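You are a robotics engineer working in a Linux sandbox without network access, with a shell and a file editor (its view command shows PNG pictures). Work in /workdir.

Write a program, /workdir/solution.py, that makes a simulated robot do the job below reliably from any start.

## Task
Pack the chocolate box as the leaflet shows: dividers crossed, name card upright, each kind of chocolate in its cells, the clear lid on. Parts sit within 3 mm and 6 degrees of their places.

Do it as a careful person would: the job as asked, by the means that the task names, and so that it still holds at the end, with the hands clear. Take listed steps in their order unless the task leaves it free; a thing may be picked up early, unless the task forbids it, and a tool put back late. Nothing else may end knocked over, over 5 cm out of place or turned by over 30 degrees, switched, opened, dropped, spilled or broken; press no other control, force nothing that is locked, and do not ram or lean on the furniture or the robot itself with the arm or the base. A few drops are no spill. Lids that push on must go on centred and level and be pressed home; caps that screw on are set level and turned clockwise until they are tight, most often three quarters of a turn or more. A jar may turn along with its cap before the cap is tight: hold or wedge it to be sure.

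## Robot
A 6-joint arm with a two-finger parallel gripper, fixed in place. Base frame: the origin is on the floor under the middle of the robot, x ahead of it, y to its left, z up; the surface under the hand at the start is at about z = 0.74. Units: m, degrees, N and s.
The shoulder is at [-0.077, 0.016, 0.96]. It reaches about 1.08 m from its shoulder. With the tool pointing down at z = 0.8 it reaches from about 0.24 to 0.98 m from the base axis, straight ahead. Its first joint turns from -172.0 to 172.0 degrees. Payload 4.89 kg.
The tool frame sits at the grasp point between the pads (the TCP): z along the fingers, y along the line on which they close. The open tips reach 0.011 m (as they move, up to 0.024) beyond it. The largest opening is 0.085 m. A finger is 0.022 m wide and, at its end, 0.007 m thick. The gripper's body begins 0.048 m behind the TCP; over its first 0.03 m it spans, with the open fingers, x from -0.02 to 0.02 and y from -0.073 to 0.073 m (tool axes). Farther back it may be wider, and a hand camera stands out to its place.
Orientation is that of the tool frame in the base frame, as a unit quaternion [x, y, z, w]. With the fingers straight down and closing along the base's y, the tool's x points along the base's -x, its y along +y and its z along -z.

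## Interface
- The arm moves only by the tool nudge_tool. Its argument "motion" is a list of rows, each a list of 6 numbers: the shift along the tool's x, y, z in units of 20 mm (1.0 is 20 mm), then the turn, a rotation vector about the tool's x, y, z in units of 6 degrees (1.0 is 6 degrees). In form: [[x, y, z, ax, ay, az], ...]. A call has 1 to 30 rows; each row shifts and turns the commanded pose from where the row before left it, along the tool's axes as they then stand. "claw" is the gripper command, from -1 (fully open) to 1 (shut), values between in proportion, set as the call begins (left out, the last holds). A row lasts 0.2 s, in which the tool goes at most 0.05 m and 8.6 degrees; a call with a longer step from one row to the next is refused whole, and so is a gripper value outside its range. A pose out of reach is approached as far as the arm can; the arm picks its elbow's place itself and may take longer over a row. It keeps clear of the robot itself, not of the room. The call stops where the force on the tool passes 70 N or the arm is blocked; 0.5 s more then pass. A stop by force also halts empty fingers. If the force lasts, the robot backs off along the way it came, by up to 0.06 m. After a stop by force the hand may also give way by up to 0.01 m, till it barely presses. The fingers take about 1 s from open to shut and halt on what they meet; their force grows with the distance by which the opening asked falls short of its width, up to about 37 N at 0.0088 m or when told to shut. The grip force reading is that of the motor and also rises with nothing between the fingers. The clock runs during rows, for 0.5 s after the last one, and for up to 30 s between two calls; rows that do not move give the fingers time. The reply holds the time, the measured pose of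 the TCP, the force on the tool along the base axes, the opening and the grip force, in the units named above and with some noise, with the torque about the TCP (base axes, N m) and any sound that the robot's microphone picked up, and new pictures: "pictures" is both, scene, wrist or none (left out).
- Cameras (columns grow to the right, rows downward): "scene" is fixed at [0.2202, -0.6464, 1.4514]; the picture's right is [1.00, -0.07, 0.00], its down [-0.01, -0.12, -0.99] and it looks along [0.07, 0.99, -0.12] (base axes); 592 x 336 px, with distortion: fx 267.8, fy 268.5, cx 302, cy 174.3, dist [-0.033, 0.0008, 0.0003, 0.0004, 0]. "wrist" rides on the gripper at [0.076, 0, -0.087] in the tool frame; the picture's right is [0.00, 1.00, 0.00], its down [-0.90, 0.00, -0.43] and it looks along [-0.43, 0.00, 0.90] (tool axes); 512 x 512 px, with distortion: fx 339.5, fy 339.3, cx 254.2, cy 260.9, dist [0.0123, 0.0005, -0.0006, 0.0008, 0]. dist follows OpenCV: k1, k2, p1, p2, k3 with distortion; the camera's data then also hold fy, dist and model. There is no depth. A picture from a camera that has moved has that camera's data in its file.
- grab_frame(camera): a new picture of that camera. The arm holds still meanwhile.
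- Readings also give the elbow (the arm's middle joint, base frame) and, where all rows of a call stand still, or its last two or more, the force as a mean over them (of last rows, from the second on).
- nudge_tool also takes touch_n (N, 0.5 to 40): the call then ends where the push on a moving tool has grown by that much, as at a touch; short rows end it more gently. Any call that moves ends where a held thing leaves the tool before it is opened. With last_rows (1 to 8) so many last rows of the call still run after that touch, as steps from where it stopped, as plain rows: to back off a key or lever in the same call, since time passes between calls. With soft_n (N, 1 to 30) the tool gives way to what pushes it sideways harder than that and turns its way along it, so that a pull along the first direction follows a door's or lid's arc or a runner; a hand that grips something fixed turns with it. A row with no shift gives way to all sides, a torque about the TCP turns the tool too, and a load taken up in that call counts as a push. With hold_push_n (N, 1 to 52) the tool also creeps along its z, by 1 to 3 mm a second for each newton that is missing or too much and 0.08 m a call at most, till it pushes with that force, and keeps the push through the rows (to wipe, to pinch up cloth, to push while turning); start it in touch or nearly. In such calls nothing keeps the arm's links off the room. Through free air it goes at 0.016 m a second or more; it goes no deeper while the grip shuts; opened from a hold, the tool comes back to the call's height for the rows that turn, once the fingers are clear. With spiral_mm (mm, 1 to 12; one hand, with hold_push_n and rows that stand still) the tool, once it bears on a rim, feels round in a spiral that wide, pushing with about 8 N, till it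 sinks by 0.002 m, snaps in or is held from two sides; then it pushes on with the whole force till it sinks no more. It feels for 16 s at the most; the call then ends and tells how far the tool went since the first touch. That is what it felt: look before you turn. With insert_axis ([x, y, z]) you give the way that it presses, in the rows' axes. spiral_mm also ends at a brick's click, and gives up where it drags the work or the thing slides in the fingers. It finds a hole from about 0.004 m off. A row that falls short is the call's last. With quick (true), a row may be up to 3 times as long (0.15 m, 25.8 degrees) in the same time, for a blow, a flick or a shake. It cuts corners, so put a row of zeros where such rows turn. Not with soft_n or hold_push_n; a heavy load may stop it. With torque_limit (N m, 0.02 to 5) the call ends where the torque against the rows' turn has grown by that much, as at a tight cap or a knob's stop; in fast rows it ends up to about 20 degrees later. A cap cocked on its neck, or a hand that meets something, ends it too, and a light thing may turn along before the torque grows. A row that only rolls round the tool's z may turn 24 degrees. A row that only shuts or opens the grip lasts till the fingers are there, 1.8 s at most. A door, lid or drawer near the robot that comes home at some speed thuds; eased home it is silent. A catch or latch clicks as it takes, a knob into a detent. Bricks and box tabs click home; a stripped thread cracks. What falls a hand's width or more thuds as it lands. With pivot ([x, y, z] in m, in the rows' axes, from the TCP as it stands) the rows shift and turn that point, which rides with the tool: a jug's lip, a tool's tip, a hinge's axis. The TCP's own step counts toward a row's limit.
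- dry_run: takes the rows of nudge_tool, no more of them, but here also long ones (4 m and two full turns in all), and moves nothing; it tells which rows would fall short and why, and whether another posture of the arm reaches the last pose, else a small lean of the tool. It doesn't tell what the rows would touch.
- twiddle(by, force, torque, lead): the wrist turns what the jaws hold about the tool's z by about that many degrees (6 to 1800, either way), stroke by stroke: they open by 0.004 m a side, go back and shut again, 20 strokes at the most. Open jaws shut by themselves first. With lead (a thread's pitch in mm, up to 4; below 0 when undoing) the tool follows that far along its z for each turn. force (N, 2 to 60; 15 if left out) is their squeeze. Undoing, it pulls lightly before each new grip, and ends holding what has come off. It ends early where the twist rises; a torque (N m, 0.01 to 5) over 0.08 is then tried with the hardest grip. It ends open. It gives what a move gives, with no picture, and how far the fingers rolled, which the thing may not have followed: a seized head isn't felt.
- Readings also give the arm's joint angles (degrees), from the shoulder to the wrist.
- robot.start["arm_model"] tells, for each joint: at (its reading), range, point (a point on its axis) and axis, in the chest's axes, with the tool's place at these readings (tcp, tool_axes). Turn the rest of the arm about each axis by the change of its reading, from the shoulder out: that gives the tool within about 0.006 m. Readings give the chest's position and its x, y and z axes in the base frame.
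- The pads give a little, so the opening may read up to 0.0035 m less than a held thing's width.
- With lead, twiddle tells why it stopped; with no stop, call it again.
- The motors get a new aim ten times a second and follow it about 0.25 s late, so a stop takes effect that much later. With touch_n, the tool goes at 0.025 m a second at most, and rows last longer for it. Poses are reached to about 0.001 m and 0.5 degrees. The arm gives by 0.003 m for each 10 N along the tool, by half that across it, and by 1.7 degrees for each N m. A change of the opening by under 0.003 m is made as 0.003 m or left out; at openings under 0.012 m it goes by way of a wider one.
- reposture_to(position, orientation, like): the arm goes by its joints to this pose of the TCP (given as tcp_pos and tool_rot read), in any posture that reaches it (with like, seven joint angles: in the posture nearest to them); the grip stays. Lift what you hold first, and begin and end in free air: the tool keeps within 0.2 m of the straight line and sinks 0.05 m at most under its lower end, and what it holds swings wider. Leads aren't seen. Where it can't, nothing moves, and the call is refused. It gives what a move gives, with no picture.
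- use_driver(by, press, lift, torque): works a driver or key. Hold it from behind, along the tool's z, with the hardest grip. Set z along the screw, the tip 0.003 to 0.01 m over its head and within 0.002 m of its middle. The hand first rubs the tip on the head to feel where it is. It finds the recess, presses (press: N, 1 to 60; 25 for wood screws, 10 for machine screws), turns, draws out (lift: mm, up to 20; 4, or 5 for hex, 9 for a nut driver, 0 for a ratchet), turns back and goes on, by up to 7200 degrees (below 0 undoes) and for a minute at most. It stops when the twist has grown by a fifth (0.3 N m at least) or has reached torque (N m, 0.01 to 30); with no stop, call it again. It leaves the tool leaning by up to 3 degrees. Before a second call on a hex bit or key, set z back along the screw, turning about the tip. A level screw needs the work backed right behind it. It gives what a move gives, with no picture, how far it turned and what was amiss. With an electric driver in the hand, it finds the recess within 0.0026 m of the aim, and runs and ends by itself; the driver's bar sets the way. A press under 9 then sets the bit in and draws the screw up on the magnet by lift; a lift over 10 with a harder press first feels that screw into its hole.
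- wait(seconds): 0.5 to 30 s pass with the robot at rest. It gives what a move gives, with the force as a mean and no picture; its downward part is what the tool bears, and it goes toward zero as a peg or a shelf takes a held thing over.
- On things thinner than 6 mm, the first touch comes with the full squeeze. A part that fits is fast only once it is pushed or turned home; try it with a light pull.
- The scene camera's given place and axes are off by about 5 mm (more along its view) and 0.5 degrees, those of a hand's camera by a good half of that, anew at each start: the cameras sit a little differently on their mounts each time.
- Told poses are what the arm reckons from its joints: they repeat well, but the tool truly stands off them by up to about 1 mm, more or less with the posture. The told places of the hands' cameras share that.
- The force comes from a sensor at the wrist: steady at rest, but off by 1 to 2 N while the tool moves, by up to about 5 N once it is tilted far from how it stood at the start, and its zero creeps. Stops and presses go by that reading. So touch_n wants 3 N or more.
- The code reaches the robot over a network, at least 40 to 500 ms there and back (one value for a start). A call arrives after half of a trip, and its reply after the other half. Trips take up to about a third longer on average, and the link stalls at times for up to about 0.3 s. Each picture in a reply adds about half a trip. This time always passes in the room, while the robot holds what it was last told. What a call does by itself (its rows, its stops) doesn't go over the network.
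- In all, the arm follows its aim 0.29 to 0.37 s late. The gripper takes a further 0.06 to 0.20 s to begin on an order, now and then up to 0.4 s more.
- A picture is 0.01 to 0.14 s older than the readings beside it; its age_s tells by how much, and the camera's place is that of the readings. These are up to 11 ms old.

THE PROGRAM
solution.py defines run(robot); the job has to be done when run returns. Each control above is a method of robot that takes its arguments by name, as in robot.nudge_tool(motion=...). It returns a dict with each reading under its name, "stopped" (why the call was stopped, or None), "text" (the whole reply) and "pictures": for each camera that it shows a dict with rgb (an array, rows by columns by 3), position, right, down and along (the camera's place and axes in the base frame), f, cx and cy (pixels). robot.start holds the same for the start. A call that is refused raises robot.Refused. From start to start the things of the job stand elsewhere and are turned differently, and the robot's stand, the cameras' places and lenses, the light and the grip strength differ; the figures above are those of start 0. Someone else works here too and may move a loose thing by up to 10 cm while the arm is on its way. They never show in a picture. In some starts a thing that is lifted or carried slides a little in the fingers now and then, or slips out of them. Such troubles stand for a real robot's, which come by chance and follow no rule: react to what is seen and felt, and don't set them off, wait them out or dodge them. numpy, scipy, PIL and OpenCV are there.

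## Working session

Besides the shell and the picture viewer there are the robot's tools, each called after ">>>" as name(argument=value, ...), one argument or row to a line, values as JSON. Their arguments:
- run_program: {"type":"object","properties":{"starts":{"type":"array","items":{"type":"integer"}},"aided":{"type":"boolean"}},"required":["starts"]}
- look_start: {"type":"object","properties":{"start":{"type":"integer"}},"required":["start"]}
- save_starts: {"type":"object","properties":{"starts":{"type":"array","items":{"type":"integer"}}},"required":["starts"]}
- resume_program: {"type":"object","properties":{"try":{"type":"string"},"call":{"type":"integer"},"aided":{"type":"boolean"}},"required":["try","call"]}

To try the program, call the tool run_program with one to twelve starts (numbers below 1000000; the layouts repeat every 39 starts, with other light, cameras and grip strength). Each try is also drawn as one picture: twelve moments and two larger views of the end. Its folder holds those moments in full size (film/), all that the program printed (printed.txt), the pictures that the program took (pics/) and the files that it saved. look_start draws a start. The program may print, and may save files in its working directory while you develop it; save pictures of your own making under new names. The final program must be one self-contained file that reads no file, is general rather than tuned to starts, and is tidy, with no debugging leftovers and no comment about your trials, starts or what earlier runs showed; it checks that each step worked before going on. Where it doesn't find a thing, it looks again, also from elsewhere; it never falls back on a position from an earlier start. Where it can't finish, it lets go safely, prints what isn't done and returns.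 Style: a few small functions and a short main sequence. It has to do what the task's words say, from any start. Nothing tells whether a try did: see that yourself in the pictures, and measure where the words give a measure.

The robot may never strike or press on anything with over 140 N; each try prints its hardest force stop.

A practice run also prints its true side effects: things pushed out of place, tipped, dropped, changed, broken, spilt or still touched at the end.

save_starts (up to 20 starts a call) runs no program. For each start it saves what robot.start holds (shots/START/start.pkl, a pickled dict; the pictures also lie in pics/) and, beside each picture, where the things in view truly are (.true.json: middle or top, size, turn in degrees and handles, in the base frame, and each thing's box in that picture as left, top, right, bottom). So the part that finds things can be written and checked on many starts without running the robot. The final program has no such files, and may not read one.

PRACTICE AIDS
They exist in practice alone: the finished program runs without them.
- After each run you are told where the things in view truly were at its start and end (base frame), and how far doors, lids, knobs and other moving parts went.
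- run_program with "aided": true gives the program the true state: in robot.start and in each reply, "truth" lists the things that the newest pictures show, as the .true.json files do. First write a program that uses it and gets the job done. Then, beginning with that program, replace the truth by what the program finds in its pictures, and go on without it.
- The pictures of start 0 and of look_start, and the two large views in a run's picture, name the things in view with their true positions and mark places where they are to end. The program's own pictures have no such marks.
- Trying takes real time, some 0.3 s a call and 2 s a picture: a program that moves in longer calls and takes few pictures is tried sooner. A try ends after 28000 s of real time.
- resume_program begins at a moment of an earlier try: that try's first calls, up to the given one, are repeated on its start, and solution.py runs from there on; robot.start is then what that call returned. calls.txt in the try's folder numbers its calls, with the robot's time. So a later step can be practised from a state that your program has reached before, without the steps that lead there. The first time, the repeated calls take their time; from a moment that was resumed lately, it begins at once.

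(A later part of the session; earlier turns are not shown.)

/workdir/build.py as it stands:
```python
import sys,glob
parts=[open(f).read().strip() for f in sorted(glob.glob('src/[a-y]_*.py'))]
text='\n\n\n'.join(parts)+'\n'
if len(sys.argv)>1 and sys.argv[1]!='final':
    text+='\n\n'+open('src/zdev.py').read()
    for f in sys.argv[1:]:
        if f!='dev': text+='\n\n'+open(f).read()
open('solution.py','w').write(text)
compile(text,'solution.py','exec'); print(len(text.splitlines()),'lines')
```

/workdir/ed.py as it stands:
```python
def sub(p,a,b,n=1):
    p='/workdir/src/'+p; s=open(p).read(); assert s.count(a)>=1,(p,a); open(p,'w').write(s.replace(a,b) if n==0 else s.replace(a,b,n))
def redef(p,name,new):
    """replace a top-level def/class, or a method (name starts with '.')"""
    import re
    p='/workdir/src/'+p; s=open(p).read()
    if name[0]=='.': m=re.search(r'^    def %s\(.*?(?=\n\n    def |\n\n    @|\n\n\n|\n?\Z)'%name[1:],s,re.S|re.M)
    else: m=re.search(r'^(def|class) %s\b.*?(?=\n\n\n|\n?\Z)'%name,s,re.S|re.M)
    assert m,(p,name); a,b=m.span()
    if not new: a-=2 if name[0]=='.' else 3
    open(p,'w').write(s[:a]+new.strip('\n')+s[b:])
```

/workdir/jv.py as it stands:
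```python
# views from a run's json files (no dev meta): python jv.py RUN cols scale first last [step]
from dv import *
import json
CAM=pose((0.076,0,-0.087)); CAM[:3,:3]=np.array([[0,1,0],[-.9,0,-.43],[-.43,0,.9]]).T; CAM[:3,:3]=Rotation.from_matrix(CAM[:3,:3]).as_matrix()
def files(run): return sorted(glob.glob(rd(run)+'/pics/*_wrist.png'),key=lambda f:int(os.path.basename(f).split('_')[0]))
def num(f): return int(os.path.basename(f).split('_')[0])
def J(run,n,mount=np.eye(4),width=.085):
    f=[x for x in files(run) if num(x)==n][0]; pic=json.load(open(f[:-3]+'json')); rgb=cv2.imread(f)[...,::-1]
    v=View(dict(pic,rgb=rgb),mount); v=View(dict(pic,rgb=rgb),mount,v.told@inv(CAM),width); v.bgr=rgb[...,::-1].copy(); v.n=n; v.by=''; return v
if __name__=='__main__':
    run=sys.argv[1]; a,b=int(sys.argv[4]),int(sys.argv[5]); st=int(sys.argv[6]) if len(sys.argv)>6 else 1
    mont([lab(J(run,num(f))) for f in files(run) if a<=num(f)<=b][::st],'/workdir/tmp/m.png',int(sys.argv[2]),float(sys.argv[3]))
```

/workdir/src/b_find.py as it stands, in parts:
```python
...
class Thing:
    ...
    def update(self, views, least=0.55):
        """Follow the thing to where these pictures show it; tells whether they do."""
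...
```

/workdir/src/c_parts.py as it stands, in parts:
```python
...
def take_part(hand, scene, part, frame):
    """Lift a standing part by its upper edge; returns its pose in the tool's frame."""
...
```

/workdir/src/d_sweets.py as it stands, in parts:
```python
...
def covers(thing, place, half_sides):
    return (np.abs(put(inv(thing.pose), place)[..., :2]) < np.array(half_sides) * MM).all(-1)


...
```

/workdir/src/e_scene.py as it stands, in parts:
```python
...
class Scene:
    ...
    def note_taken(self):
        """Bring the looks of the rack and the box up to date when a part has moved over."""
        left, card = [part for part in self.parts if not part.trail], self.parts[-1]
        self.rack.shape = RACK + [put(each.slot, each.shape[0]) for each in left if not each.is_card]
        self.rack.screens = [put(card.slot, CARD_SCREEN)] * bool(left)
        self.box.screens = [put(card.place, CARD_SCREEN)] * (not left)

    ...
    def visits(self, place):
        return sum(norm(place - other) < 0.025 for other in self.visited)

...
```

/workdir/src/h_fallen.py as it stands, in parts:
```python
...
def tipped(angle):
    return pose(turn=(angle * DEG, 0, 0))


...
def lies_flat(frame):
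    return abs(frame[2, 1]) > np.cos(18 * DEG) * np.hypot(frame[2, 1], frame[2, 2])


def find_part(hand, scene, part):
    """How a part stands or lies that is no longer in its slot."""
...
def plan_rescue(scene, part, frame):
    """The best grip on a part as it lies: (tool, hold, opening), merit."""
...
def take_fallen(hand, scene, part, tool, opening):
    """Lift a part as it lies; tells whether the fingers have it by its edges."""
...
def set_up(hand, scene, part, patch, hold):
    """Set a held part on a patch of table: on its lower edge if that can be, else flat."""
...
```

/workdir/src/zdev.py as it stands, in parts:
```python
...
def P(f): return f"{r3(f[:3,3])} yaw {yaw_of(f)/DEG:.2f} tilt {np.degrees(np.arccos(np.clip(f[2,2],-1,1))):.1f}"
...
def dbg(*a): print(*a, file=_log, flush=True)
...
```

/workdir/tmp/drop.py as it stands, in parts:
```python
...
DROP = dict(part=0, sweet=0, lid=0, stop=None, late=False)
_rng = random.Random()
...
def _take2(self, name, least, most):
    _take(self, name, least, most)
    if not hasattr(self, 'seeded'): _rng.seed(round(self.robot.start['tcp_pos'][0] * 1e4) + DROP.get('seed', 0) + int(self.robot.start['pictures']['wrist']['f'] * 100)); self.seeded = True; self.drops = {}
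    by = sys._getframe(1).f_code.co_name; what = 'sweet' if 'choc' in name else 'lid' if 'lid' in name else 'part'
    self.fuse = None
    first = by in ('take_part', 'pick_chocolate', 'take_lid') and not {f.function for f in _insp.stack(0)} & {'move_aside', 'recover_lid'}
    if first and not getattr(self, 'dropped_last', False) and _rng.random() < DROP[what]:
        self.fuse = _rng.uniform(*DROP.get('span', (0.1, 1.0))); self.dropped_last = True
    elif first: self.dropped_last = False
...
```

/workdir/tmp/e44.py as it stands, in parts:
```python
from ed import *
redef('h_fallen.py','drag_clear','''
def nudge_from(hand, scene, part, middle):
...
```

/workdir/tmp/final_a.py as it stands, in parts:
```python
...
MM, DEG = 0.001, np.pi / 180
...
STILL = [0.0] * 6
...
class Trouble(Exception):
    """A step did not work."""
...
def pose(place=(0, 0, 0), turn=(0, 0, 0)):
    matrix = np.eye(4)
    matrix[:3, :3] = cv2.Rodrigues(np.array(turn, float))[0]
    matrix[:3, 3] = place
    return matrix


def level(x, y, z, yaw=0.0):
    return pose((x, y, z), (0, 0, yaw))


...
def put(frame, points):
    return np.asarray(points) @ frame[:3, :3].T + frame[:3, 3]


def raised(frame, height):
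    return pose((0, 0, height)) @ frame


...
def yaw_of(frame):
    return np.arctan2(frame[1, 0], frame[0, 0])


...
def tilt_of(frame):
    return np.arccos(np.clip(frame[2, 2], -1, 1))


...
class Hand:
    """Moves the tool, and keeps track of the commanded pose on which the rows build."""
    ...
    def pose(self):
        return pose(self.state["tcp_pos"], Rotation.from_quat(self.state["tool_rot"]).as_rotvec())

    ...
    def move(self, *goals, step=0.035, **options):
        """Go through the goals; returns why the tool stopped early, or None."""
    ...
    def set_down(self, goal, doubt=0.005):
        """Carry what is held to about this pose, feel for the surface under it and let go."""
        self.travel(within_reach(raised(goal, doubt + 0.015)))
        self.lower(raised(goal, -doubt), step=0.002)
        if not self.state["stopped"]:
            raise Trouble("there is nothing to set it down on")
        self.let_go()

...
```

>>> resume_program(
  try="033_start204",
  call=217,
)

```text
start 204: the program ran to its end; ended at 906 s after 152 calls; force stops 0; side effects: none; picture: runs/036_start204/film.png
truly, at the start (base frame, m): chocolate box middle [0.326, 0.596, 0.751], turned 1.0 degrees; long divider middle [0.119, 0.453, 0.756], turned 20.0 degrees; long divider middle [0.108, 0.483, 0.756], turned 20.0 degrees; short divider middle [0.097, 0.514, 0.756], turned 20.0 degrees; short divider middle [0.087, 0.544, 0.756], turned 20.0 degrees; short divider middle [0.076, 0.574, 0.756], turned 20.0 degrees; name card middle [0.065, 0.604, 0.764], turned 20.0 degrees; dark chocolate middle [0.258, 0.401, 0.754], turned 41.0 degrees; dark chocolate middle [0.502, 0.451, 0.754], turned -9.0 degrees; dark chocolate middle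 [0.755, 0.678, 0.754], turned -67.0 degrees; dark chocolate middle [0.467, 0.601, 0.764], turned -95.0 degrees; milk chocolate middle [0.208, 0.727, 0.751], turned -90.0 degrees; milk chocolate middle [0.685, 0.492, 0.751], turned -147.0 degrees; milk chocolate middle [0.506, 0.765, 0.751], turned -131.0 degrees; milk chocolate middle [0.445, 0.538, 0.761], turned -177.0 degrees; pink chocolate middle [0.596, 0.533, 0.762], turned -174.0 degrees
truly, at the end (base frame, m): chocolate box middle [0.326, 0.598, 0.751], turned 1.0 degrees; long divider middle [0.326, 0.614, 0.753], turned 1.0 degrees; long divider middle [0.327, 0.574, 0.753], turned 1.0 degrees; short divider middle [0.326, 0.594, 0.753], turned 91.0 degrees; short divider middle [0.286, 0.594, 0.753], turned 91.0 degrees; short divider middle [0.366, 0.595, 0.753], turned 91.0 degrees; name card middle [0.323, 0.66, 0.761], turned -179.0 degrees; dark chocolate middle [0.755, 0.678, 0.754], turned -67.0 degrees; dark chocolate middle [0.467, 0.601, 0.764], turned -95.0 degrees; milk chocolate middle [0.208, 0.727, 0.751], turned -90.0 degrees; milk chocolate middle [0.685, 0.492, 0.751], turned -147.0 degrees; milk chocolate middle [0.506, 0.765, 0.751], turned -131.0 degrees; milk chocolate middle [0.445, 0.538, 0.761], turned -177.0 degrees; pink chocolate middle [0.596, 0.533, 0.762], turned -174.0 degrees; pink chocolate middle [0.569, 0.44, 0.752], turned -112.0 degrees; white chocolate middle [0.52, 0.538, 0.76], turned 147.0 degrees
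ok
```

```bash
cd /workdir; grep "find_part\|push_off\|drag_clear\|take_fallen\|topple\|set_up\|TROUBLE\|recover\|plan_rescue" runs/036_start204/dev.txt | sed 's/(\., \., name card//' | cut -c1-200; grep -B8 " push_off" runs/036_start204/dev.txt | cut -c1-170
```

```text
 find_part) -> [69.7, 622.5, 756.2] yaw 19.62 tilt 116.3 [6.2s]
 plan_rescue(., name card, [69.7, 622.5, 756.2] yaw 19.62 tilt 116.3) -> (([-9.1, 620.0, 768.7] yaw -160.38 tilt 153.7, [-75.0, -16.0, 22.0] yaw 180.00 tilt 90.0, 0.0370), -11.9328) [0.2s]
 push_off, [69.7, 622.5, 756.2] yaw 19.62 tilt 116.3) -> None [0.1s]
 find_part) -> [69.0, 624.0, 742.0] yaw 19.51 tilt 90.0 [4.8s]
 plan_rescue(., name card, [69.0, 624.0, 742.0] yaw 19.51 tilt 90.0) -> (([-7.1, 614.1, 763.1] yaw -160.49 tilt 179.9, [-75.0, -16.0, 21.1] yaw 180.00 tilt 90.0, 0.0430), -1.1605) [0.3s]
 take_fallen, [-7.1, 614.1, 763.1] yaw -160.49 tilt 179.9, 0.0430) -> True [0.0s]
 set_up, [0.396, 0.4172, 0.74], [-75.0, -16.0, 21.1] yaw 180.00 tilt 90.0) -> None [0.1s]
 find_part) -> [395.8, 418.5, 741.5] yaw 91.58 tilt 90.0 [4.8s]
 plan_rescue(., name card, [395.8, 418.5, 741.5] yaw 91.58 tilt 90.0) -> (([379.8, 418.2, 762.7] yaw -88.42 tilt 179.8, [-0.0, -16.0, 21.1] yaw 180.00 tilt 90.0, 0.0430), 1.6816) [0.2s]
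 take_fallen, [379.8, 418.2, 762.7] yaw -88.42 tilt 179.8, 0.0430) -> True [0.0s]
 topple(., [-0.0, -16.0, 21.1] yaw 180.00 tilt 90.0, [0.396, 0.4172, 0.74]) -> [0.0, 0.0, 22.5] yaw 180.00 tilt 180.0 [0.0s]
 set_up, [0.396, 0.4172, 0.74], [0.0, 0.0, 22.5] yaw 180.00 tilt 180.0) -> None [0.1s]
 find_part) -> [395.7, 416.7, 741.1] yaw 171.52 tilt 0.2 [3.9s]
 plan_rescue(., name card, [395.7, 416.7, 741.1] yaw 171.52 tilt 0.2) -> (([395.5, 416.7, 790.5] yaw 171.52 tilt 179.8, [0.0, 0.0, 49.4] yaw -0.00 tilt 180.0, 0.0190), 5.5971) [0.4s]
 recover) -> [395.6, 416.7, 741.1] yaw 171.52 tilt 0.0 [21.3s]
 mark_score((., ., ., .), name card, [60.1, 649.6, 742.0] yaw 19.62 tilt 63.7) -> -1.0167 [0.0s]
 mark_score((., ., ., .), name card, [69.7, 622.5, 756.2] yaw 19.62 tilt 116.3) -> 2.5074 [0.0s]
 find_part(., ., name card) -> [69.7, 622.5, 756.2] yaw 19.62 tilt 116.3 [6.2s]
 plan_rescue(., name card, [69.7, 622.5, 756.2] yaw 19.62 tilt 116.3) -> (([-9.1, 620.0, 768.7] yaw -160.38 tilt 153.7, [-75.0, -16.0, 22.0] yaw 180.00 tilt 90.0, 0.0370)
   #46 nudge_tool {'claw': 1.0} tcp [0.1091, 0.6199, 0.8751] F [0.7, 0.3, 0.1] w 0.0 g 29.3 STOP None []
   #49 nudge_tool {'touch_n': 4} tcp [0.0878, 0.617, 0.7768] F [1.3, 0.1, 1.1] w 0.0 g 28.7 STOP None []
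 lower(., [87.5, 617.2, 776.6] yaw -160.38 tilt 180.0) -> 0.0002 [0.0s]
   #51 nudge_tool {'touch_n': 6} tcp [0.0761, 0.6494, 0.7767] F [1.7, -0.3, 0.6] w 0.0 g 29.3 STOP None []
 push_off(., ., name card, [69.7, 622.5, 756.2] yaw 19.62 tilt 116.3) -> None [0.1s]
```

```bash
cd /workdir
cat > tmp/d1.py <<'EOF'
DROP.update(part=.6, tip=20, stop='parts', seed=5)
def _take3(self, name, least, most):
    _take2(self, name, least, most)
    if self.fuse is not None and least < .005:
        self.fuse = None
        goal = pose((_rng.uniform(-.01, .01), _rng.uniform(-.01, .01), 0)) @ raised(self.aim, _rng.uniform(.015, .09))
        self.move(raised(self.aim, .012), goal @ tipped(_rng.uniform(-1, 1) * DROP['tip']), step=.01); w = self.width
        dbg('DROP at', P(self.aim))
        self.robot.nudge_tool(motion=[STILL] * 3, claw=float(1 - (w + .012) / .0425)); self.move(raised(self.aim, .03)) if False else None
        self.state = self.robot.nudge_tool(motion=[[0, 0, -.5, 0, 0, 0]] * 3); self.state = self.robot.nudge_tool(motion=[STILL] * 5, claw=1.0); self.aim = self.pose
        self.trail.append(self.aim[:3, 3])
Hand.take = _take3
EOF
sed -i 's/by = sys._getframe(1).f_code.co_name; what/by = [f.function for f in _insp.stack(0) if not f.function.startswith("_take")][0]; what/' tmp/drop.py; python build.py tmp/drop.py tmp/d1.py
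```

```text
1836 lines
```

>>> run_program(
  starts=[56,59,53,40,60,69],
)

```text
start 56: the program ran to its end; ended at 1243 s after 583 calls; force stops 0; side effects: none; picture: runs/037_start56/film.png
truly, at the start (base frame, m): chocolate box middle [0.442, 0.433, 0.751], turned -154.0 degrees; long divider middle [0.278, 0.612, 0.756], turned -59.0 degrees; long divider middle [0.306, 0.628, 0.756], turned -59.0 degrees; short divider middle [0.333, 0.644, 0.756], turned -59.0 degrees; short divider middle [0.361, 0.66, 0.756], turned -59.0 degrees; short divider middle [0.388, 0.677, 0.756], turned -59.0 degrees; name card middle [0.416, 0.693, 0.764], turned -59.0 degrees; dark chocolate middle [0.767, 0.314, 0.764], turned -145.0 degrees; dark chocolate middle [0.7, 0.52, 0.754], turned -129.0 degrees; dark chocolate middle [0.797, 0.27, 0.758], turned -128.0 degrees; dark chocolate middle [0.752, 0.175, 0.754], turned -168.0 degrees; milk chocolate middle [0.933, 0.33, 0.751], turned -30.0 degrees; milk chocolate middle [0.847, 0.227, 0.751], turned -48.0 degrees; milk chocolate middle [0.848, 0.407, 0.751], turned -101.0 degrees; milk chocolate middle [0.568, 0.299, 0.751], turned -85.0 degrees; pink chocolate middle [0.655, 0.407, 0.762], turned 140.0 degrees
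truly, at the end (base frame, m): chocolate box middle [0.442, 0.429, 0.751], turned -154.0 degrees; long divider middle [0.449, 0.414, 0.753], turned -154.0 degrees; long divider middle [0.431, 0.45, 0.753], turned -154.0 degrees; short divider middle [0.44, 0.432, 0.753], turned -64.0 degrees; short divider middle [0.475, 0.45, 0.753], turned -64.0 degrees; short divider middle [0.404, 0.414, 0.753], turned -64.0 degrees; name card middle [0.469, 0.373, 0.761], turned -154.0 degrees; dark chocolate middle [0.767, 0.314, 0.764], turned -145.0 degrees; dark chocolate middle [0.7, 0.52, 0.754], turned -129.0 degrees; dark chocolate middle [0.797, 0.27, 0.758], turned -128.0 degrees; milk chocolate middle [0.933, 0.33, 0.751], turned -30.0 degrees; milk chocolate middle [0.847, 0.227, 0.751], turned -48.0 degrees; milk chocolate middle [0.848, 0.407, 0.751], turned -101.0 degrees; milk chocolate middle [0.568, 0.299, 0.751], turned -85.0 degrees; pink chocolate middle [0.655, 0.407, 0.762], turned 140.0 degrees; white chocolate middle [0.728, 0.374, 0.76], turned -28.0 degrees
Trying again: it slipped out of the fingers
Trying again: it slipped out of the fingers
Trying again: it slipped out of the fingers
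Trying again: the fingers met something at the short divider
Trying again: the fingers met something at the short divider
Trying again: the short divider is not between the fingers
Trying again: it slipped out of the fingers
Trying again: it slipped out of the fingers
The box is packed.

start 59: the program ran to its end; ended at 781 s after 343 calls; force stops 0; side effects: none; picture: runs/037_start59/film.png
truly, at the start (base frame, m): chocolate box middle [0.562, 0.244, 0.751], turned 132.0 degrees; long divider middle [0.472, 0.491, 0.756], turned -29.0 degrees; long divider middle [0.487, 0.519, 0.756], turned -29.0 degrees; short divider middle [0.503, 0.547, 0.756], turned -29.0 degrees; short divider middle [0.518, 0.576, 0.756], turned -29.0 degrees; short divider middle [0.534, 0.604, 0.756], turned -29.0 degrees; name card middle [0.549, 0.632, 0.764], turned -29.0 degrees; dark chocolate middle [0.975, 0.037, 0.754], turned 175.0 degrees; dark chocolate middle [0.759, 0.321, 0.753], turned -133.0 degrees; dark chocolate middle [0.743, 0.089, 0.754], turned -70.0 degrees; dark chocolate middle [0.676, 0.101, 0.754], turned 87.0 degrees; milk chocolate middle [0.786, 0.508, 0.751], turned -38.0 degrees; milk chocolate middle [0.867, 0.007, 0.751], turned -95.0 degrees; milk chocolate middle [0.889, 0.258, 0.761], turned 96.0 degrees; milk chocolate middle [1.035, 0.243, 0.751], turned -137.0 degrees; pink chocolate middle [0.872, 0.324, 0.757], turned 75.0 degrees
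truly, at the end (base frame, m): chocolate box middle [0.564, 0.242, 0.751], turned 132.0 degrees; long divider middle [0.553, 0.231, 0.753], turned -48.0 degrees; long divider middle [0.582, 0.258, 0.753], turned -48.0 degrees; short divider middle [0.527, 0.581, 0.754], turned -28.0 degrees; short divider middle [0.536, 0.593, 0.761], turned -29.0 degrees; short divider middle [0.568, 0.245, 0.753], turned 43.0 degrees; name card middle [0.558, 0.649, 0.764], turned -29.0 degrees; dark chocolate middle [0.975, 0.037, 0.754], turned 175.0 degrees; dark chocolate middle [0.676, 0.101, 0.754], turned 87.0 degrees; milk chocolate middle [0.889, 0.258, 0.761], turned 96.0 degrees; milk chocolate middle [1.035, 0.243, 0.751], turned -137.0 degrees; pink chocolate middle [0.872, 0.324, 0.757], turned 75.0 degrees; clear lid middle [0.67, 0.413, 0.767], turned -133.0 degrees; divider holder middle [0.52, 0.578, 0.746], turned -29.0 degrees; leaflet middle [0.682, 0.818, 0.873], turned -28.0 degrees
Trying again: it slipped out of the fingers
Trying again: it slipped out of the fingers
Trying again: the fingers met something at the short divider
Trying again: the fingers met something at the short divider
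Trying again: it slipped out of the fingers
Trying again: the fingers met something at the short divider
Trying again: the fingers met something at the short divider
Trying again: the fingers met something at the short divider
Trying again: the fingers met something at the short divider
Stopped, as too many tries failed. Not done: short divider, short divider, name card, chocolates, lid

start 53: the program ran to its end; ended at 846 s after 408 calls; force stops 0; side effects: none; picture: runs/037_start53/film.png
truly, at the start (base frame, m): chocolate box middle [0.807, 0.036, 0.751], turned -87.0 degrees; long divider middle [0.751, 0.224, 0.756], turned -75.0 degrees; long divider middle [0.782, 0.233, 0.756], turned -75.0 degrees; short divider middle [0.813, 0.241, 0.756], turned -75.0 degrees; short divider middle [0.844, 0.249, 0.756], turned -75.0 degrees; short divider middle [0.875, 0.258, 0.756], turned -75.0 degrees; name card middle [0.905, 0.266, 0.764], turned -75.0 degrees; dark chocolate middle [0.67, -0.097, 0.754], turned -97.0 degrees; dark chocolate middle [0.826, -0.36, 0.754], turned 125.0 degrees; dark chocolate middle [0.747, -0.1, 0.764], turned -110.0 degrees; dark chocolate middle [0.894, -0.404, 0.754], turned 168.0 degrees; milk chocolate middle [0.805, -0.423, 0.751], turned 52.0 degrees; milk chocolate middle [0.634, 0.067, 0.751], turned 18.0 degrees; milk chocolate middle [0.649, -0.376, 0.751], turned -48.0 degrees; milk chocolate middle [0.975, -0.31, 0.751], turned 152.0 degrees; pink chocolate middle [0.91, -0.248, 0.752], turned -122.0 degrees
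truly, at the end (base frame, m): chocolate box middle [0.809, 0.036, 0.751], turned -86.0 degrees; long divider middle [0.825, 0.038, 0.753], turned -86.0 degrees; long divider middle [0.785, 0.035, 0.753], turned -86.0 degrees; short divider middle [0.805, 0.037, 0.753], turned 4.0 degrees; short divider middle [0.803, 0.076, 0.753], turned 4.0 degrees; short divider middle [0.808, -0.003, 0.753], turned 4.0 degrees; name card middle [0.871, 0.039, 0.761], turned -86.0 degrees; dark chocolate middle [0.67, -0.097, 0.754], turned -97.0 degrees; dark chocolate middle [0.826, -0.36, 0.754], turned 125.0 degrees; dark chocolate middle [0.747, -0.1, 0.764], turned -110.0 degrees; dark chocolate middle [0.894, -0.404, 0.754], turned 168.0 degrees; milk chocolate middle [0.805, -0.423, 0.751], turned 52.0 degrees; milk chocolate middle [0.634, 0.067, 0.751], turned 18.0 degrees; milk chocolate middle [0.649, -0.376, 0.751], turned -48.0 degrees; milk chocolate middle [0.975, -0.31, 0.751], turned 152.0 degrees; pink chocolate middle [0.91, -0.248, 0.752], turned -122.0 degrees
Trying again: it slipped out of the fingers
Trying again: it slipped out of the fingers
Trying again: it slipped out of the fingers
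Trying again: it slipped out of the fingers
Trying again: it slipped out of the fingers
The box is packed.

start 40: the program ran to its end; ended at 2057 s after 893 calls; force stops 0; side effects: none; picture: runs/037_start40/film.png
truly, at the start (base frame, m): chocolate box middle [0.68, 0.227, 0.751], turned 0.0 degrees; long divider middle [0.697, 0.483, 0.756], turned -93.0 degrees; long divider middle [0.729, 0.481, 0.756], turned -93.0 degrees; short divider middle [0.761, 0.48, 0.756], turned -93.0 degrees; short divider middle [0.793, 0.478, 0.756], turned -93.0 degrees; short divider middle [0.825, 0.476, 0.756], turned -93.0 degrees; name card middle [0.857, 0.474, 0.764], turned -93.0 degrees; dark chocolate middle [0.845, 0.154, 0.754], turned -141.0 degrees; dark chocolate middle [0.82, 0.073, 0.764], turned 14.0 degrees; dark chocolate middle [0.84, -0.043, 0.764], turned 127.0 degrees; dark chocolate middle [0.897, -0.09, 0.758], turned -117.0 degrees; milk chocolate middle [0.681, 0.108, 0.751], turned 56.0 degrees; milk chocolate middle [0.612, 0.056, 0.751], turned -114.0 degrees; milk chocolate middle [0.795, -0.197, 0.751], turned -10.0 degrees; milk chocolate middle [0.733, -0.173, 0.751], turned 152.0 degrees; pink chocolate middle [0.77, 0.338, 0.752], turned 65.0 degrees
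truly, at the end (base frame, m): chocolate box middle [0.681, 0.228, 0.751], turned 0.0 degrees; long divider middle [0.681, 0.245, 0.753], turned 180.0 degrees; long divider middle [0.681, 0.205, 0.753], turned 180.0 degrees; short divider middle [0.682, 0.225, 0.753], turned -90.0 degrees; short divider middle [0.641, 0.225, 0.753], turned -90.0 degrees; short divider middle [0.722, 0.224, 0.753], turned -90.0 degrees; name card middle [0.681, 0.29, 0.761], turned 0.0 degrees; dark chocolate middle [0.845, 0.154, 0.754], turned -141.0 degrees; dark chocolate middle [0.82, 0.073, 0.764], turned 14.0 degrees; dark chocolate middle [0.84, -0.043, 0.764], turned 127.0 degrees; dark chocolate middle [0.897, -0.09, 0.758], turned -117.0 degrees; milk chocolate middle [0.681, 0.108, 0.751], turned 56.0 degrees; milk chocolate middle [0.612, 0.056, 0.751], turned -114.0 degrees; milk chocolate middle [0.795, -0.197, 0.751], turned -10.0 degrees; milk chocolate middle [0.733, -0.173, 0.751], turned 152.0 degrees; pink chocolate middle [0.77, 0.338, 0.752], turned 65.0 degrees
Trying again: it slipped out of the fingers
Trying again: the fingers met something at the long divider
Trying again: the long divider is not between the fingers
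Trying again: it slipped out of the fingers
Trying again: it slipped out of the fingers
Trying again: the short divider is not between the fingers
Trying again: it slipped out of the fingers
Trying again: it slipped out of the fingers
Trying again: it slipped out of the fingers
Trying again: it slipped out of the fingers
Trying again: the fingers met something at the short divider
Trying again: the fingers met something at the short divider
Trying again: the fingers met something at the short divider
The box is packed.

start 60: the program ran to its end; ended at 1290 s after 572 calls; force stops 0; side effects: none; picture: runs/037_start60/film.png
truly, at the start (base frame, m): chocolate box middle [0.291, 0.706, 0.751], turned 5.0 degrees; long divider middle [0.073, 0.695, 0.756], turned 2.0 degrees; long divider middle [0.072, 0.727, 0.756], turned 2.0 degrees; short divider middle [0.071, 0.759, 0.756], turned 2.0 degrees; short divider middle [0.07, 0.791, 0.756], turned 2.0 degrees; short divider middle [0.069, 0.823, 0.756], turned 2.0 degrees; name card middle [0.068, 0.855, 0.764], turned 2.0 degrees; dark chocolate middle [0.379, 0.524, 0.754], turned -19.0 degrees; dark chocolate middle [0.574, 0.788, 0.764], turned -160.0 degrees; dark chocolate middle [0.625, 0.833, 0.754], turned -167.0 degrees; dark chocolate middle [0.603, 0.689, 0.764], turned 15.0 degrees; milk chocolate middle [0.568, 0.637, 0.761], turned 138.0 degrees; milk chocolate middle [0.507, 0.624, 0.761], turned -12.0 degrees; milk chocolate middle [0.37, 0.592, 0.751], turned -135.0 degrees; milk chocolate middle [0.436, 0.506, 0.751], turned 53.0 degrees; pink chocolate middle [0.719, 0.641, 0.752], turned 67.0 degrees
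truly, at the end (base frame, m): chocolate box middle [0.291, 0.705, 0.751], turned 5.0 degrees; long divider middle [0.289, 0.721, 0.753], turned 5.0 degrees; long divider middle [0.293, 0.681, 0.753], turned 5.0 degrees; short divider middle [0.086, 0.777, 0.754], turned 2.0 degrees; short divider middle [0.09, 0.795, 0.756], turned 2.0 degrees; short divider middle [0.089, 0.827, 0.756], turned 2.0 degrees; name card middle [0.087, 0.859, 0.764], turned 2.0 degrees; dark chocolate middle [0.379, 0.524, 0.754], turned -19.0 degrees; dark chocolate middle [0.603, 0.689, 0.764], turned 15.0 degrees; milk chocolate middle [0.568, 0.637, 0.761], turned 138.0 degrees; milk chocolate middle [0.507, 0.624, 0.761], turned -12.0 degrees; milk chocolate middle [0.37, 0.592, 0.751], turned -135.0 degrees; milk chocolate middle [0.436, 0.506, 0.751], turned 53.0 degrees; pink chocolate middle [0.478, 0.776, 0.762], turned -66.0 degrees; white chocolate middle [0.639, 0.498, 0.75], turned -9.0 degrees; white chocolate middle [0.527, 0.719, 0.76], turned -178.0 degrees
Trying again: it slipped out of the fingers
Trying again: it slipped out of the fingers
Trying again: it slipped out of the fingers
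Trying again: it slipped out of the fingers
Trying again: it slipped out of the fingers
Trying again: the fingers met something at the short divider
Trying again: the fingers met something at the short divider
Trying again: the fingers met something at the short divider
Trying again: the fingers met something at the short divider
Trying again: the fingers met something at the short divider
Trying again: the fingers met something at the short divider
Trying again: the fingers met something at the short divider
Stopped, as too many tries failed. Not done: short divider, short divider, short divider, name card, chocolates, lid

start 69: the program ran to its end; ended at 671 s after 305 calls; force stops 0; side effects: none; picture: runs/037_start69/film.png
truly, at the start (base frame, m): chocolate box middle [0.42, 0.604, 0.751], turned 0.0 degrees; long divider middle [0.195, 0.425, 0.756], turned -4.0 degrees; long divider middle [0.197, 0.457, 0.756], turned -4.0 degrees; short divider middle [0.199, 0.489, 0.756], turned -4.0 degrees; short divider middle [0.201, 0.52, 0.756], turned -4.0 degrees; short divider middle [0.203, 0.552, 0.756], turned -4.0 degrees; name card middle [0.205, 0.584, 0.764], turned -4.0 degrees; dark chocolate middle [0.676, 0.461, 0.754], turned -55.0 degrees; dark chocolate middle [0.429, 0.402, 0.754], turned -14.0 degrees; dark chocolate middle [0.577, 0.404, 0.754], turned 89.0 degrees; dark chocolate middle [0.83, 0.501, 0.754], turned 9.0 degrees; milk chocolate middle [0.282, 0.673, 0.751], turned 108.0 degrees; milk chocolate middle [0.489, 0.488, 0.751], turned 85.0 degrees; milk chocolate middle [0.736, 0.616, 0.761], turned -89.0 degrees; milk chocolate middle [0.78, 0.734, 0.751], turned 147.0 degrees; pink chocolate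 middle [0.347, 0.462, 0.752], turned 130.0 degrees
truly, at the end (base frame, m): chocolate box middle [0.422, 0.609, 0.751], turned 1.0 degrees; long divider middle [0.422, 0.626, 0.753], turned 1.0 degrees; long divider middle [0.422, 0.586, 0.753], turned 1.0 degrees; short divider middle [0.422, 0.606, 0.753], turned -89.0 degrees; short divider middle [0.382, 0.606, 0.753], turned 91.0 degrees; short divider middle [0.462, 0.607, 0.753], turned 90.0 degrees; name card middle [0.421, 0.671, 0.761], turned -179.0 degrees; dark chocolate middle [0.676, 0.461, 0.754], turned -55.0 degrees; dark chocolate middle [0.429, 0.402, 0.754], turned -14.0 degrees; dark chocolate middle [0.577, 0.404, 0.754], turned 89.0 degrees; milk chocolate middle [0.282, 0.673, 0.751], turned 108.0 degrees; milk chocolate middle [0.489, 0.488, 0.751], turned 85.0 degrees; milk chocolate middle [0.736, 0.616, 0.761], turned -89.0 degrees; milk chocolate middle [0.78, 0.734, 0.751], turned 147.0 degrees; pink chocolate middle [0.347, 0.462, 0.752], turned 130.0 degrees; pink chocolate middle [0.623, 0.483, 0.752], turned 80.0 degrees
Trying again: it slipped out of the fingers
Trying again: it slipped out of the fingers
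Trying again: it slipped out of the fingers
The box is packed.
```

```bash
cd /workdir; for s in 60 59; do echo == $s; grep "find_part\|push_off\|drag_clear\|take_fallen\|topple\|set_up\|recover(\|plan_rescue\|lower(\|DROP\|fit_slot" runs/037_start$s/dev.txt | sed 's/(\., \., short divider//; s/(\., short divider//' | cut -c1-190 | tail -32; done
```

```text
== 60
 find_part) -> [105.3, 768.2, 754.2] yaw 2.12 tilt 90.0 [3.1s]
 plan_rescue, [105.3, 768.2, 754.2] yaw 2.12 tilt 90.0) -> (([160.0, 778.3, 777.1] yaw -177.88 tilt 179.9, [55.0, -8.0, 22.9] yaw 180.00 tilt 90.0, 0.0270), -1.0169) [0.2s]
 lower(., [160.0, 778.3, 773.1] yaw -177.88 tilt 179.9) -> 0.0139 [0.0s]
 take_fallen TROUBLE the fingers met something at the short divider
 find_part) -> [105.3, 768.1, 754.8] yaw 2.15 tilt 90.0 [3.5s]
 plan_rescue, [105.3, 768.1, 754.8] yaw 2.15 tilt 90.0) -> (([105.0, 776.0, 777.7] yaw -177.85 tilt 180.0, [-0.0, -8.0, 22.9] yaw 180.00 tilt 90.0, 0.0270), -8.8184) [0.2s]
 lower(., [105.0, 776.0, 773.7] yaw -177.85 tilt 180.0) -> 0.0136 [0.0s]
 take_fallen TROUBLE the fingers met something at the short divider
 find_part) -> [105.3, 768.2, 754.6] yaw 2.08 tilt 90.0 [3.5s]
 plan_rescue, [105.3, 768.2, 754.6] yaw 2.08 tilt 90.0) -> (([89.9, 775.6, 777.5] yaw -177.92 tilt 179.8, [-15.0, -8.0, 22.9] yaw 180.00 tilt 90.0, 0.0270), -8.7924) [0.2s]
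 lower(., [89.9, 775.6, 773.5] yaw -177.92 tilt 179.8) -> 0.0135 [0.0s]
 take_fallen TROUBLE the fingers met something at the short divider
 find_part) -> [105.2, 768.0, 754.8] yaw 2.07 tilt 90.0 [2.8s]
 plan_rescue, [105.2, 768.0, 754.8] yaw 2.07 tilt 90.0) -> (([65.8, 774.6, 777.6] yaw -177.93 tilt 179.8, [-39.0, -8.0, 22.9] yaw 180.00 tilt 90.0, 0.0270), -8.9730) [0.2s]
 lower(., [65.8, 774.6, 773.6] yaw -177.93 tilt 179.8) -> 0.0136 [0.0s]
 take_fallen TROUBLE the fingers met something at the short divider
 find_part) -> [105.1, 768.1, 754.5] yaw 2.08 tilt 90.0 [3.4s]
 plan_rescue, [105.1, 768.1, 754.5] yaw 2.08 tilt 90.0) -> (([49.8, 774.1, 777.2] yaw -177.92 tilt 179.7, [-55.0, -8.0, 22.9] yaw 180.00 tilt 90.0, 0.0270), -9.1305) [0.2s]
 lower(., [116.1, 776.6, 775.4] yaw -177.92 tilt 180.0) -> 0.0040 [0.0s]
 drag_clear, [105.1, 768.1, 754.5] yaw 2.08 tilt 90.0) -> None [0.1s]
 find_part) -> [85.5, 769.6, 754.5] yaw 2.05 tilt 90.0 [3.1s]
 plan_rescue, [85.5, 769.6, 754.5] yaw 2.05 tilt 90.0) -> (([30.4, 775.7, 777.8] yaw -177.95 tilt 179.7, [-55.0, -8.0, 22.9] yaw 180.00 tilt 90.0, 0.0270), -3.1724) [0.2s]
 lower(., [30.4, 775.7, 773.8] yaw -177.95 tilt 179.7) -> 0.0133 [0.0s]
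 take_fallen TROUBLE the fingers met something at the short divider
 find_part) -> [85.4, 769.5, 754.6] yaw 2.01 tilt 90.0 [4.3s]
 plan_rescue, [85.4, 769.5, 754.6] yaw 2.01 tilt 90.0) -> (([85.2, 777.5, 777.5] yaw -177.99 tilt 179.9, [-0.0, -8.0, 22.9] yaw 180.00 tilt 90.0, 0.0270), -8.7307) [0.3s]
 lower(., [85.2, 777.5, 773.5] yaw -177.99 tilt 179.9) -> 0.0137 [0.0s]
 take_fallen TROUBLE the fingers met something at the short divider
 find_part) -> [85.6, 769.6, 754.3] yaw 2.05 tilt 90.0 [3.5s]
 plan_rescue, [85.6, 769.6, 754.3] yaw 2.05 tilt 90.0) -> (([55.4, 776.5, 777.4] yaw -177.95 tilt 179.7, [-30.0, -8.0, 22.9] yaw 180.00 tilt 90.0, 0.0270), -8.7297) [0.2s]
 lower(., [55.4, 776.5, 773.4] yaw -177.95 tilt 179.7) -> 0.0136 [0.0s]
 take_fallen TROUBLE the fingers met something at the short divider
== 59
 lower(., [528.8, 591.6, 780.4] yaw 151.12 tilt 180.0, 6, 0.0040) -> 0.0002 [0.0s]
DROP at [536.8, 589.8, 803.9] yaw 151.14 tilt 176.6
 find_part) -> [523.7, 573.5, 755.1] yaw 151.42 tilt 90.0 [4.0s]
 plan_rescue, [523.7, 573.5, 755.1] yaw 151.42 tilt 90.0) -> (([527.4, 580.6, 778.1] yaw 151.42 tilt 179.6, [-0.0, -8.0, 22.9] yaw -0.00 tilt 90.0, 0.0270), -6.4728) [0.2s]
 lower(., [527.4, 580.6, 774.1] yaw 151.42 tilt 179.6) -> 0.0189 [0.0s]
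 take_fallen TROUBLE the fingers met something at the short divider
 find_part) -> [523.8, 573.4, 755.0] yaw 151.42 tilt 90.0 [4.0s]
 plan_rescue, [523.8, 573.4, 755.0] yaw 151.42 tilt 90.0) -> (([501.1, 594.8, 777.8] yaw 151.42 tilt 179.6, [-30.0, -8.0, 22.9] yaw -0.00 tilt 90.0, 0.0270), -7.0288) [0.2s]
 lower(., [501.2, 594.8, 773.8] yaw 151.42 tilt 179.6) -> 0.0189 [0.0s]
 take_fallen TROUBLE the fingers met something at the short divider
 find_part) -> [536.7, 592.0, 754.3] yaw 151.42 tilt 0.4 [5.2s]
 plan_rescue, [536.7, 592.0, 754.3] yaw 151.42 tilt 0.4) -> (([536.5, 592.0, 787.8] yaw 151.42 tilt 179.6, [0.0, 0.0, 33.4] yaw -0.00 tilt 180.0, 0.0190), 3.3902) [0.6s]
 recover) -> [536.6, 592.0, 754.3] yaw 151.42 tilt 0.0 [5.8s]
 fit_slot, [536.6, 592.0, 754.3] yaw 151.42 tilt 0.0) -> ([536.3, 592.9, 754.3] yaw 151.39 tilt 0.0, 1.0000) [0.2s]
 fit_slot, [536.3, 592.9, 754.3] yaw 151.39 tilt 0.0) -> ([535.9, 592.7, 754.3] yaw 151.35 tilt 0.0, 1.0000) [0.4s]
 lower(., [535.9, 592.7, 786.7] yaw 151.35 tilt 180.0, 6, 0.0040) -> -0.0002 [0.0s]
 find_part) -> [523.8, 573.4, 755.1] yaw 151.42 tilt 90.0 [4.4s]
 plan_rescue, [523.8, 573.4, 755.1] yaw 151.42 tilt 90.0) -> (([493.3, 599.1, 777.8] yaw 151.42 tilt 179.7, [-39.0, -8.0, 22.9] yaw -0.00 tilt 90.0, 0.0270), -7.0165) [0.6s]
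 lower(., [493.3, 599.1, 773.8] yaw 151.42 tilt 179.7) -> 0.0192 [0.0s]
 take_fallen TROUBLE the fingers met something at the short divider
 find_part) -> [523.7, 573.3, 755.1] yaw 151.38 tilt 90.0 [5.2s]
 plan_rescue, [523.7, 573.3, 755.1] yaw 151.38 tilt 90.0) -> (([479.1, 606.8, 777.5] yaw 151.38 tilt 179.5, [-55.0, -8.0, 22.9] yaw -0.00 tilt 90.0, 0.0270), -7.4289) [0.2s]
 lower(., [479.1, 606.7, 773.5] yaw 151.38 tilt 179.5) -> 0.0193 [0.0s]
 take_fallen TROUBLE the fingers met something at the short divider
 find_part) -> [523.8, 573.4, 755.2] yaw 151.43 tilt 90.0 [4.2s]
 plan_rescue, [523.8, 573.4, 755.2] yaw 151.43 tilt 90.0) -> (([514.3, 587.7, 778.0] yaw 151.43 tilt 179.6, [-15.0, -8.0, 22.9] yaw -0.00 tilt 90.0, 0.0270), -7.6107) [0.2s]
 lower(., [514.4, 587.7, 774.0] yaw 151.43 tilt 179.6) -> 0.0191 [0.0s]
 take_fallen TROUBLE the fingers met something at the short divider
 find_part) -> [523.8, 573.2, 755.4] yaw 151.43 tilt 90.0 [2.9s]
 plan_rescue, [523.8, 573.2, 755.4] yaw 151.43 tilt 90.0) -> (([527.5, 580.3, 778.3] yaw 151.43 tilt 179.7, [-0.0, -8.0, 22.9] yaw -0.00 tilt 90.0, 0.0270), -8.1725) [0.2s]
 lower(., [527.5, 580.2, 774.3] yaw 151.43 tilt 179.7) -> 0.0187 [0.0s]
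 take_fallen TROUBLE the fingers met something at the short divider
```

```bash
cd /workdir; for s in 60 59 40 56; do echo == $s; grep "push_off\|drag_clear\|hold_push_n\|seek(., rack\|TROUBLE the f\|TROUBLE the [ls]" runs/037_start$s/dev.txt | sed 's/(\., \., short divider//; s/(\., short divider//; s/nudge_tool//; s/ tilt 0.0) -> . .*//; s/STOP None.*//' | cut -c1-130 | awk '/seek/{k=int($4/3)" "int($5/3); gsub(/[\[,]/,"",$3); gsub(/,/,"",$4); k=int($3/3)" "int($4/3); if(k==p) next; p=k} {print}' | head -24; done
```

```text
== 60
seek(., rack 69.4 775.4 740.0] yaw 1.99
   #366  {'hold_push_n': 4} tcp [0.1082, 0.7752, 0.7794] F [-1.6, -0.6, 2.6] w 0.0 g 26.7 
 drag_clear, [59.5, 766.3, 754.3] yaw 1.69 tilt 90.0) -> None [0.1s]
   #388  {'hold_push_n': 4} tcp [0.1304, 0.7756, 0.7793] F [-2.2, -0.4, 3.8] w 0.0 g 27.4 
 drag_clear, [82.4, 767.1, 754.3] yaw 1.97 tilt 90.0) -> None [0.1s]
 take_fallen TROUBLE the fingers met something at the short divider
 recover TROUBLE the fingers met something at the short divider
 fit_part TROUBLE the fingers met something at the short divider
seek(., rack 104.3 777.4 740.0] yaw 2.49
 take_fallen TROUBLE the fingers met something at the short divider
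 recover TROUBLE the fingers met something at the short divider
 fit_part TROUBLE the fingers met something at the short divider
 take_fallen TROUBLE the fingers met something at the short divider
 recover TROUBLE the fingers met something at the short divider
 fit_part TROUBLE the fingers met something at the short divider
 take_fallen TROUBLE the fingers met something at the short divider
 recover TROUBLE the fingers met something at the short divider
 fit_part TROUBLE the fingers met something at the short divider
   #504  {'hold_push_n': 4} tcp [0.0872, 0.7767, 0.7794] F [1.4, -0.8, 4.5] w 0.0 g 26.7 
 drag_clear, [105.1, 768.1, 754.5] yaw 2.08 tilt 90.0) -> None [0.1s]
 take_fallen TROUBLE the fingers met something at the short divider
 recover TROUBLE the fingers met something at the short divider
 fit_part TROUBLE the fingers met something at the short divider
seek(., rack 89.2 779.0 740.0] yaw 2.24
== 59
seek(., rack 511.5 561.1 740.0] yaw -28.73
seek(., rack 510.9 560.3 740.0] yaw -28.68
 push_off, [514.6, 557.0, 759.0] yaw 151.25 tilt 109.2) -> None [0.1s]
seek(., rack 518.7 574.6 740.0] yaw -28.87
seek(., rack 520.1 576.9 740.0] yaw -28.66
 take_fallen TROUBLE the fingers met something at the short divider
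 recover TROUBLE the fingers met something at the short divider
 fit_part TROUBLE the fingers met something at the short divider
 take_fallen TROUBLE the fingers met something at the short divider
 recover TROUBLE the fingers met something at the short divider
 fit_part TROUBLE the fingers met something at the short divider
 take_fallen TROUBLE the fingers met something at the short divider
 recover TROUBLE the fingers met something at the short divider
 fit_part TROUBLE the fingers met something at the short divider
 take_fallen TROUBLE the fingers met something at the short divider
 recover TROUBLE the fingers met something at the short divider
 fit_part TROUBLE the fingers met something at the short divider
 take_fallen TROUBLE the fingers met something at the short divider
 recover TROUBLE the fingers met something at the short divider
 fit_part TROUBLE the fingers met something at the short divider
 take_fallen TROUBLE the fingers met something at the short divider
 recover TROUBLE the fingers met something at the short divider
 fit_part TROUBLE the fingers met something at the short divider
== 40
seek(., rack 776.2 478.9 740.0] yaw -93.23
seek(., rack 777.5 479.2 740.0] yaw -93.22
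   #77  {'hold_push_n': 4} tcp [0.6892, 0.5079, 0.7793] F [2.0, -1.2, 3.4] w 0.0 g 19.2 
 drag_clear(., ., long divider, [711.6, 481.3, 753.9] yaw 86.95 tilt 90.0) -> None [0.1s]
 take_fallen TROUBLE the fingers met something at the long divider
 recover TROUBLE the fingers met something at the long divider
 fit_part TROUBLE the fingers met something at the long divider
seek(., rack 762.2 484.5 740.0] yaw -93.02
   #122  {'hold_push_n': 4} tcp [0.6783, 0.4769, 0.7793] F [1.1, 1.5, 3.3] w 0.0 g 19.0 
 drag_clear(., ., long divider, [685.7, 491.3, 753.7] yaw 86.53 tilt 90.0) -> None [0.1s]
 take_fallen TROUBLE the long divider is not between the fingers
 recover TROUBLE the long divider is not between the fingers
 fit_part TROUBLE the long divider is not between the fingers
seek(., rack 753.6 471.9 740.0] yaw -90.98
 take_fallen TROUBLE the short divider is not between the fingers
 recover TROUBLE the short divider is not between the fingers
 fit_part TROUBLE the short divider is not between the fingers
 take_fallen TROUBLE the fingers met something at the short divider
 recover TROUBLE the fingers met something at the short divider
 fit_part TROUBLE the fingers met something at the short divider
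   #746  {'hold_push_n': 4} tcp [0.805, 0.4501, 0.7794] F [1.6, 2.4, 5.5] w 0.0 g 18.5 
 drag_clear, [802.5, 467.9, 754.8] yaw 89.45 tilt 90.0) -> None [0.1s]
 take_fallen TROUBLE the fingers met something at the short divider
 recover TROUBLE the fingers met something at the short divider
== 56
seek(., rack 347.4 652.0 740.0] yaw -59.49
   #213  {'hold_push_n': 4} tcp [0.3685, 0.6411, 0.7797] F [0.0, 1.7, 5.5] w 0.0 g 33.8 
 drag_clear, [374.3, 656.1, 754.3] yaw 120.11 tilt 90.0) -> None [0.1s]
 take_fallen TROUBLE the fingers met something at the short divider
 recover TROUBLE the fingers met something at the short divider
 fit_part TROUBLE the fingers met something at the short divider
seek(., rack 344.8 637.1 740.0] yaw -59.64
   #258  {'hold_push_n': 4} tcp [0.3507, 0.6777, 0.7798] F [1.1, -2.1, 4.2] w 0.0 g 33.9 
 drag_clear, [367.7, 631.9, 754.0] yaw 120.04 tilt 90.0) -> None [0.1s]
 take_fallen TROUBLE the fingers met something at the short divider
 recover TROUBLE the fingers met something at the short divider
 fit_part TROUBLE the fingers met something at the short divider
seek(., rack 340.5 649.1 740.0] yaw -59.22
 take_fallen TROUBLE the short divider is not between the fingers
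 recover TROUBLE the short divider is not between the fingers
 fit_part TROUBLE the short divider is not between the fingers
seek(., rack 336.4 646.8 740.0] yaw -59.12
```

```bash
cd /workdir; export PYTHONPATH=$PYTHONPATH:.:tmp; cat > tmp/e45.py <<'EOF'
from ed import *
redef('h_fallen.py','recover','''
def swap_twins(scene, part, twin):
    """Let a divider that still stands take the turn of its fallen twin; returns its pose."""
    part.slot, twin.slot, part.trail, twin.trail = twin.slot, part.slot, [], part.trail
    return scene.rack.pose @ part.slot


def shift_card(hand, scene):
    """Move the card to an empty slot at the far end of the rack."""
    card = scene.parts[-1]
    hold = take_part(hand, scene, card, scene.rack.pose @ card.slot)
    card.slot = inv(level(0, 0.16, 0)) @ card.slot
    hand.set_down(scene.rack.pose @ card.slot @ inv(hold))
    card.trail = []
    scene.note_taken()


def recover(hand, scene, part):
    """Find a part that has left its slot and set it on its lower edge if it has fallen; returns its pose."""
    for _ in range(6):
        frame = find_part(hand, scene, part)
        (tool, hold, opening), merit = plan_rescue(scene, part, frame)
        central, place = abs(hold[0, 3]) < 0.006, put(frame, (0, 0, 0.008))
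        if tilt_of(frame) < 9 * DEG and abs(frame[2, 0]) < 0.02 and central:
            return level(*place - (0, 0, 0.008), yaw_of(frame))
        on_rack = covers(scene.rack, place, (45, 92))
        waiting = [each for each in scene.parts if not each.trail and on_rack and merit < -5]
        if waiting and waiting[0].name == part.name:
            return swap_twins(scene, part, waiting[0])
        if waiting and waiting[0].is_card and waiting[0].slot[1, 3] > 0 < put(inv(scene.rack.pose), place)[1]:
            shift_card(hand, scene)
        elif merit < -5 - scene.visits(place) and abs(frame[2, 1]) > 0.5 and not on_rack:
            scene.visited.append(place)
            (drag_clear if lies_flat(frame) else push_off)(hand, scene, part, frame)
        else:
            set_up(hand, scene, part, place, *take_fallen(hand, scene, part, tool, hold, opening))
    raise Trouble(f"the {part.name} will not stand")
''')
EOF
sed -n '/^def take_fallen/,/^def recover/p' src/h_fallen.py | head -5
```

```text
def take_fallen(hand, scene, part, tool, opening):
    """Lift a part as it lies; tells whether the fingers have it by its edges."""
    if tool is None:
        raise Trouble(f"the {part.name} is out of reach")
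    scene.tried.append(tool)
```

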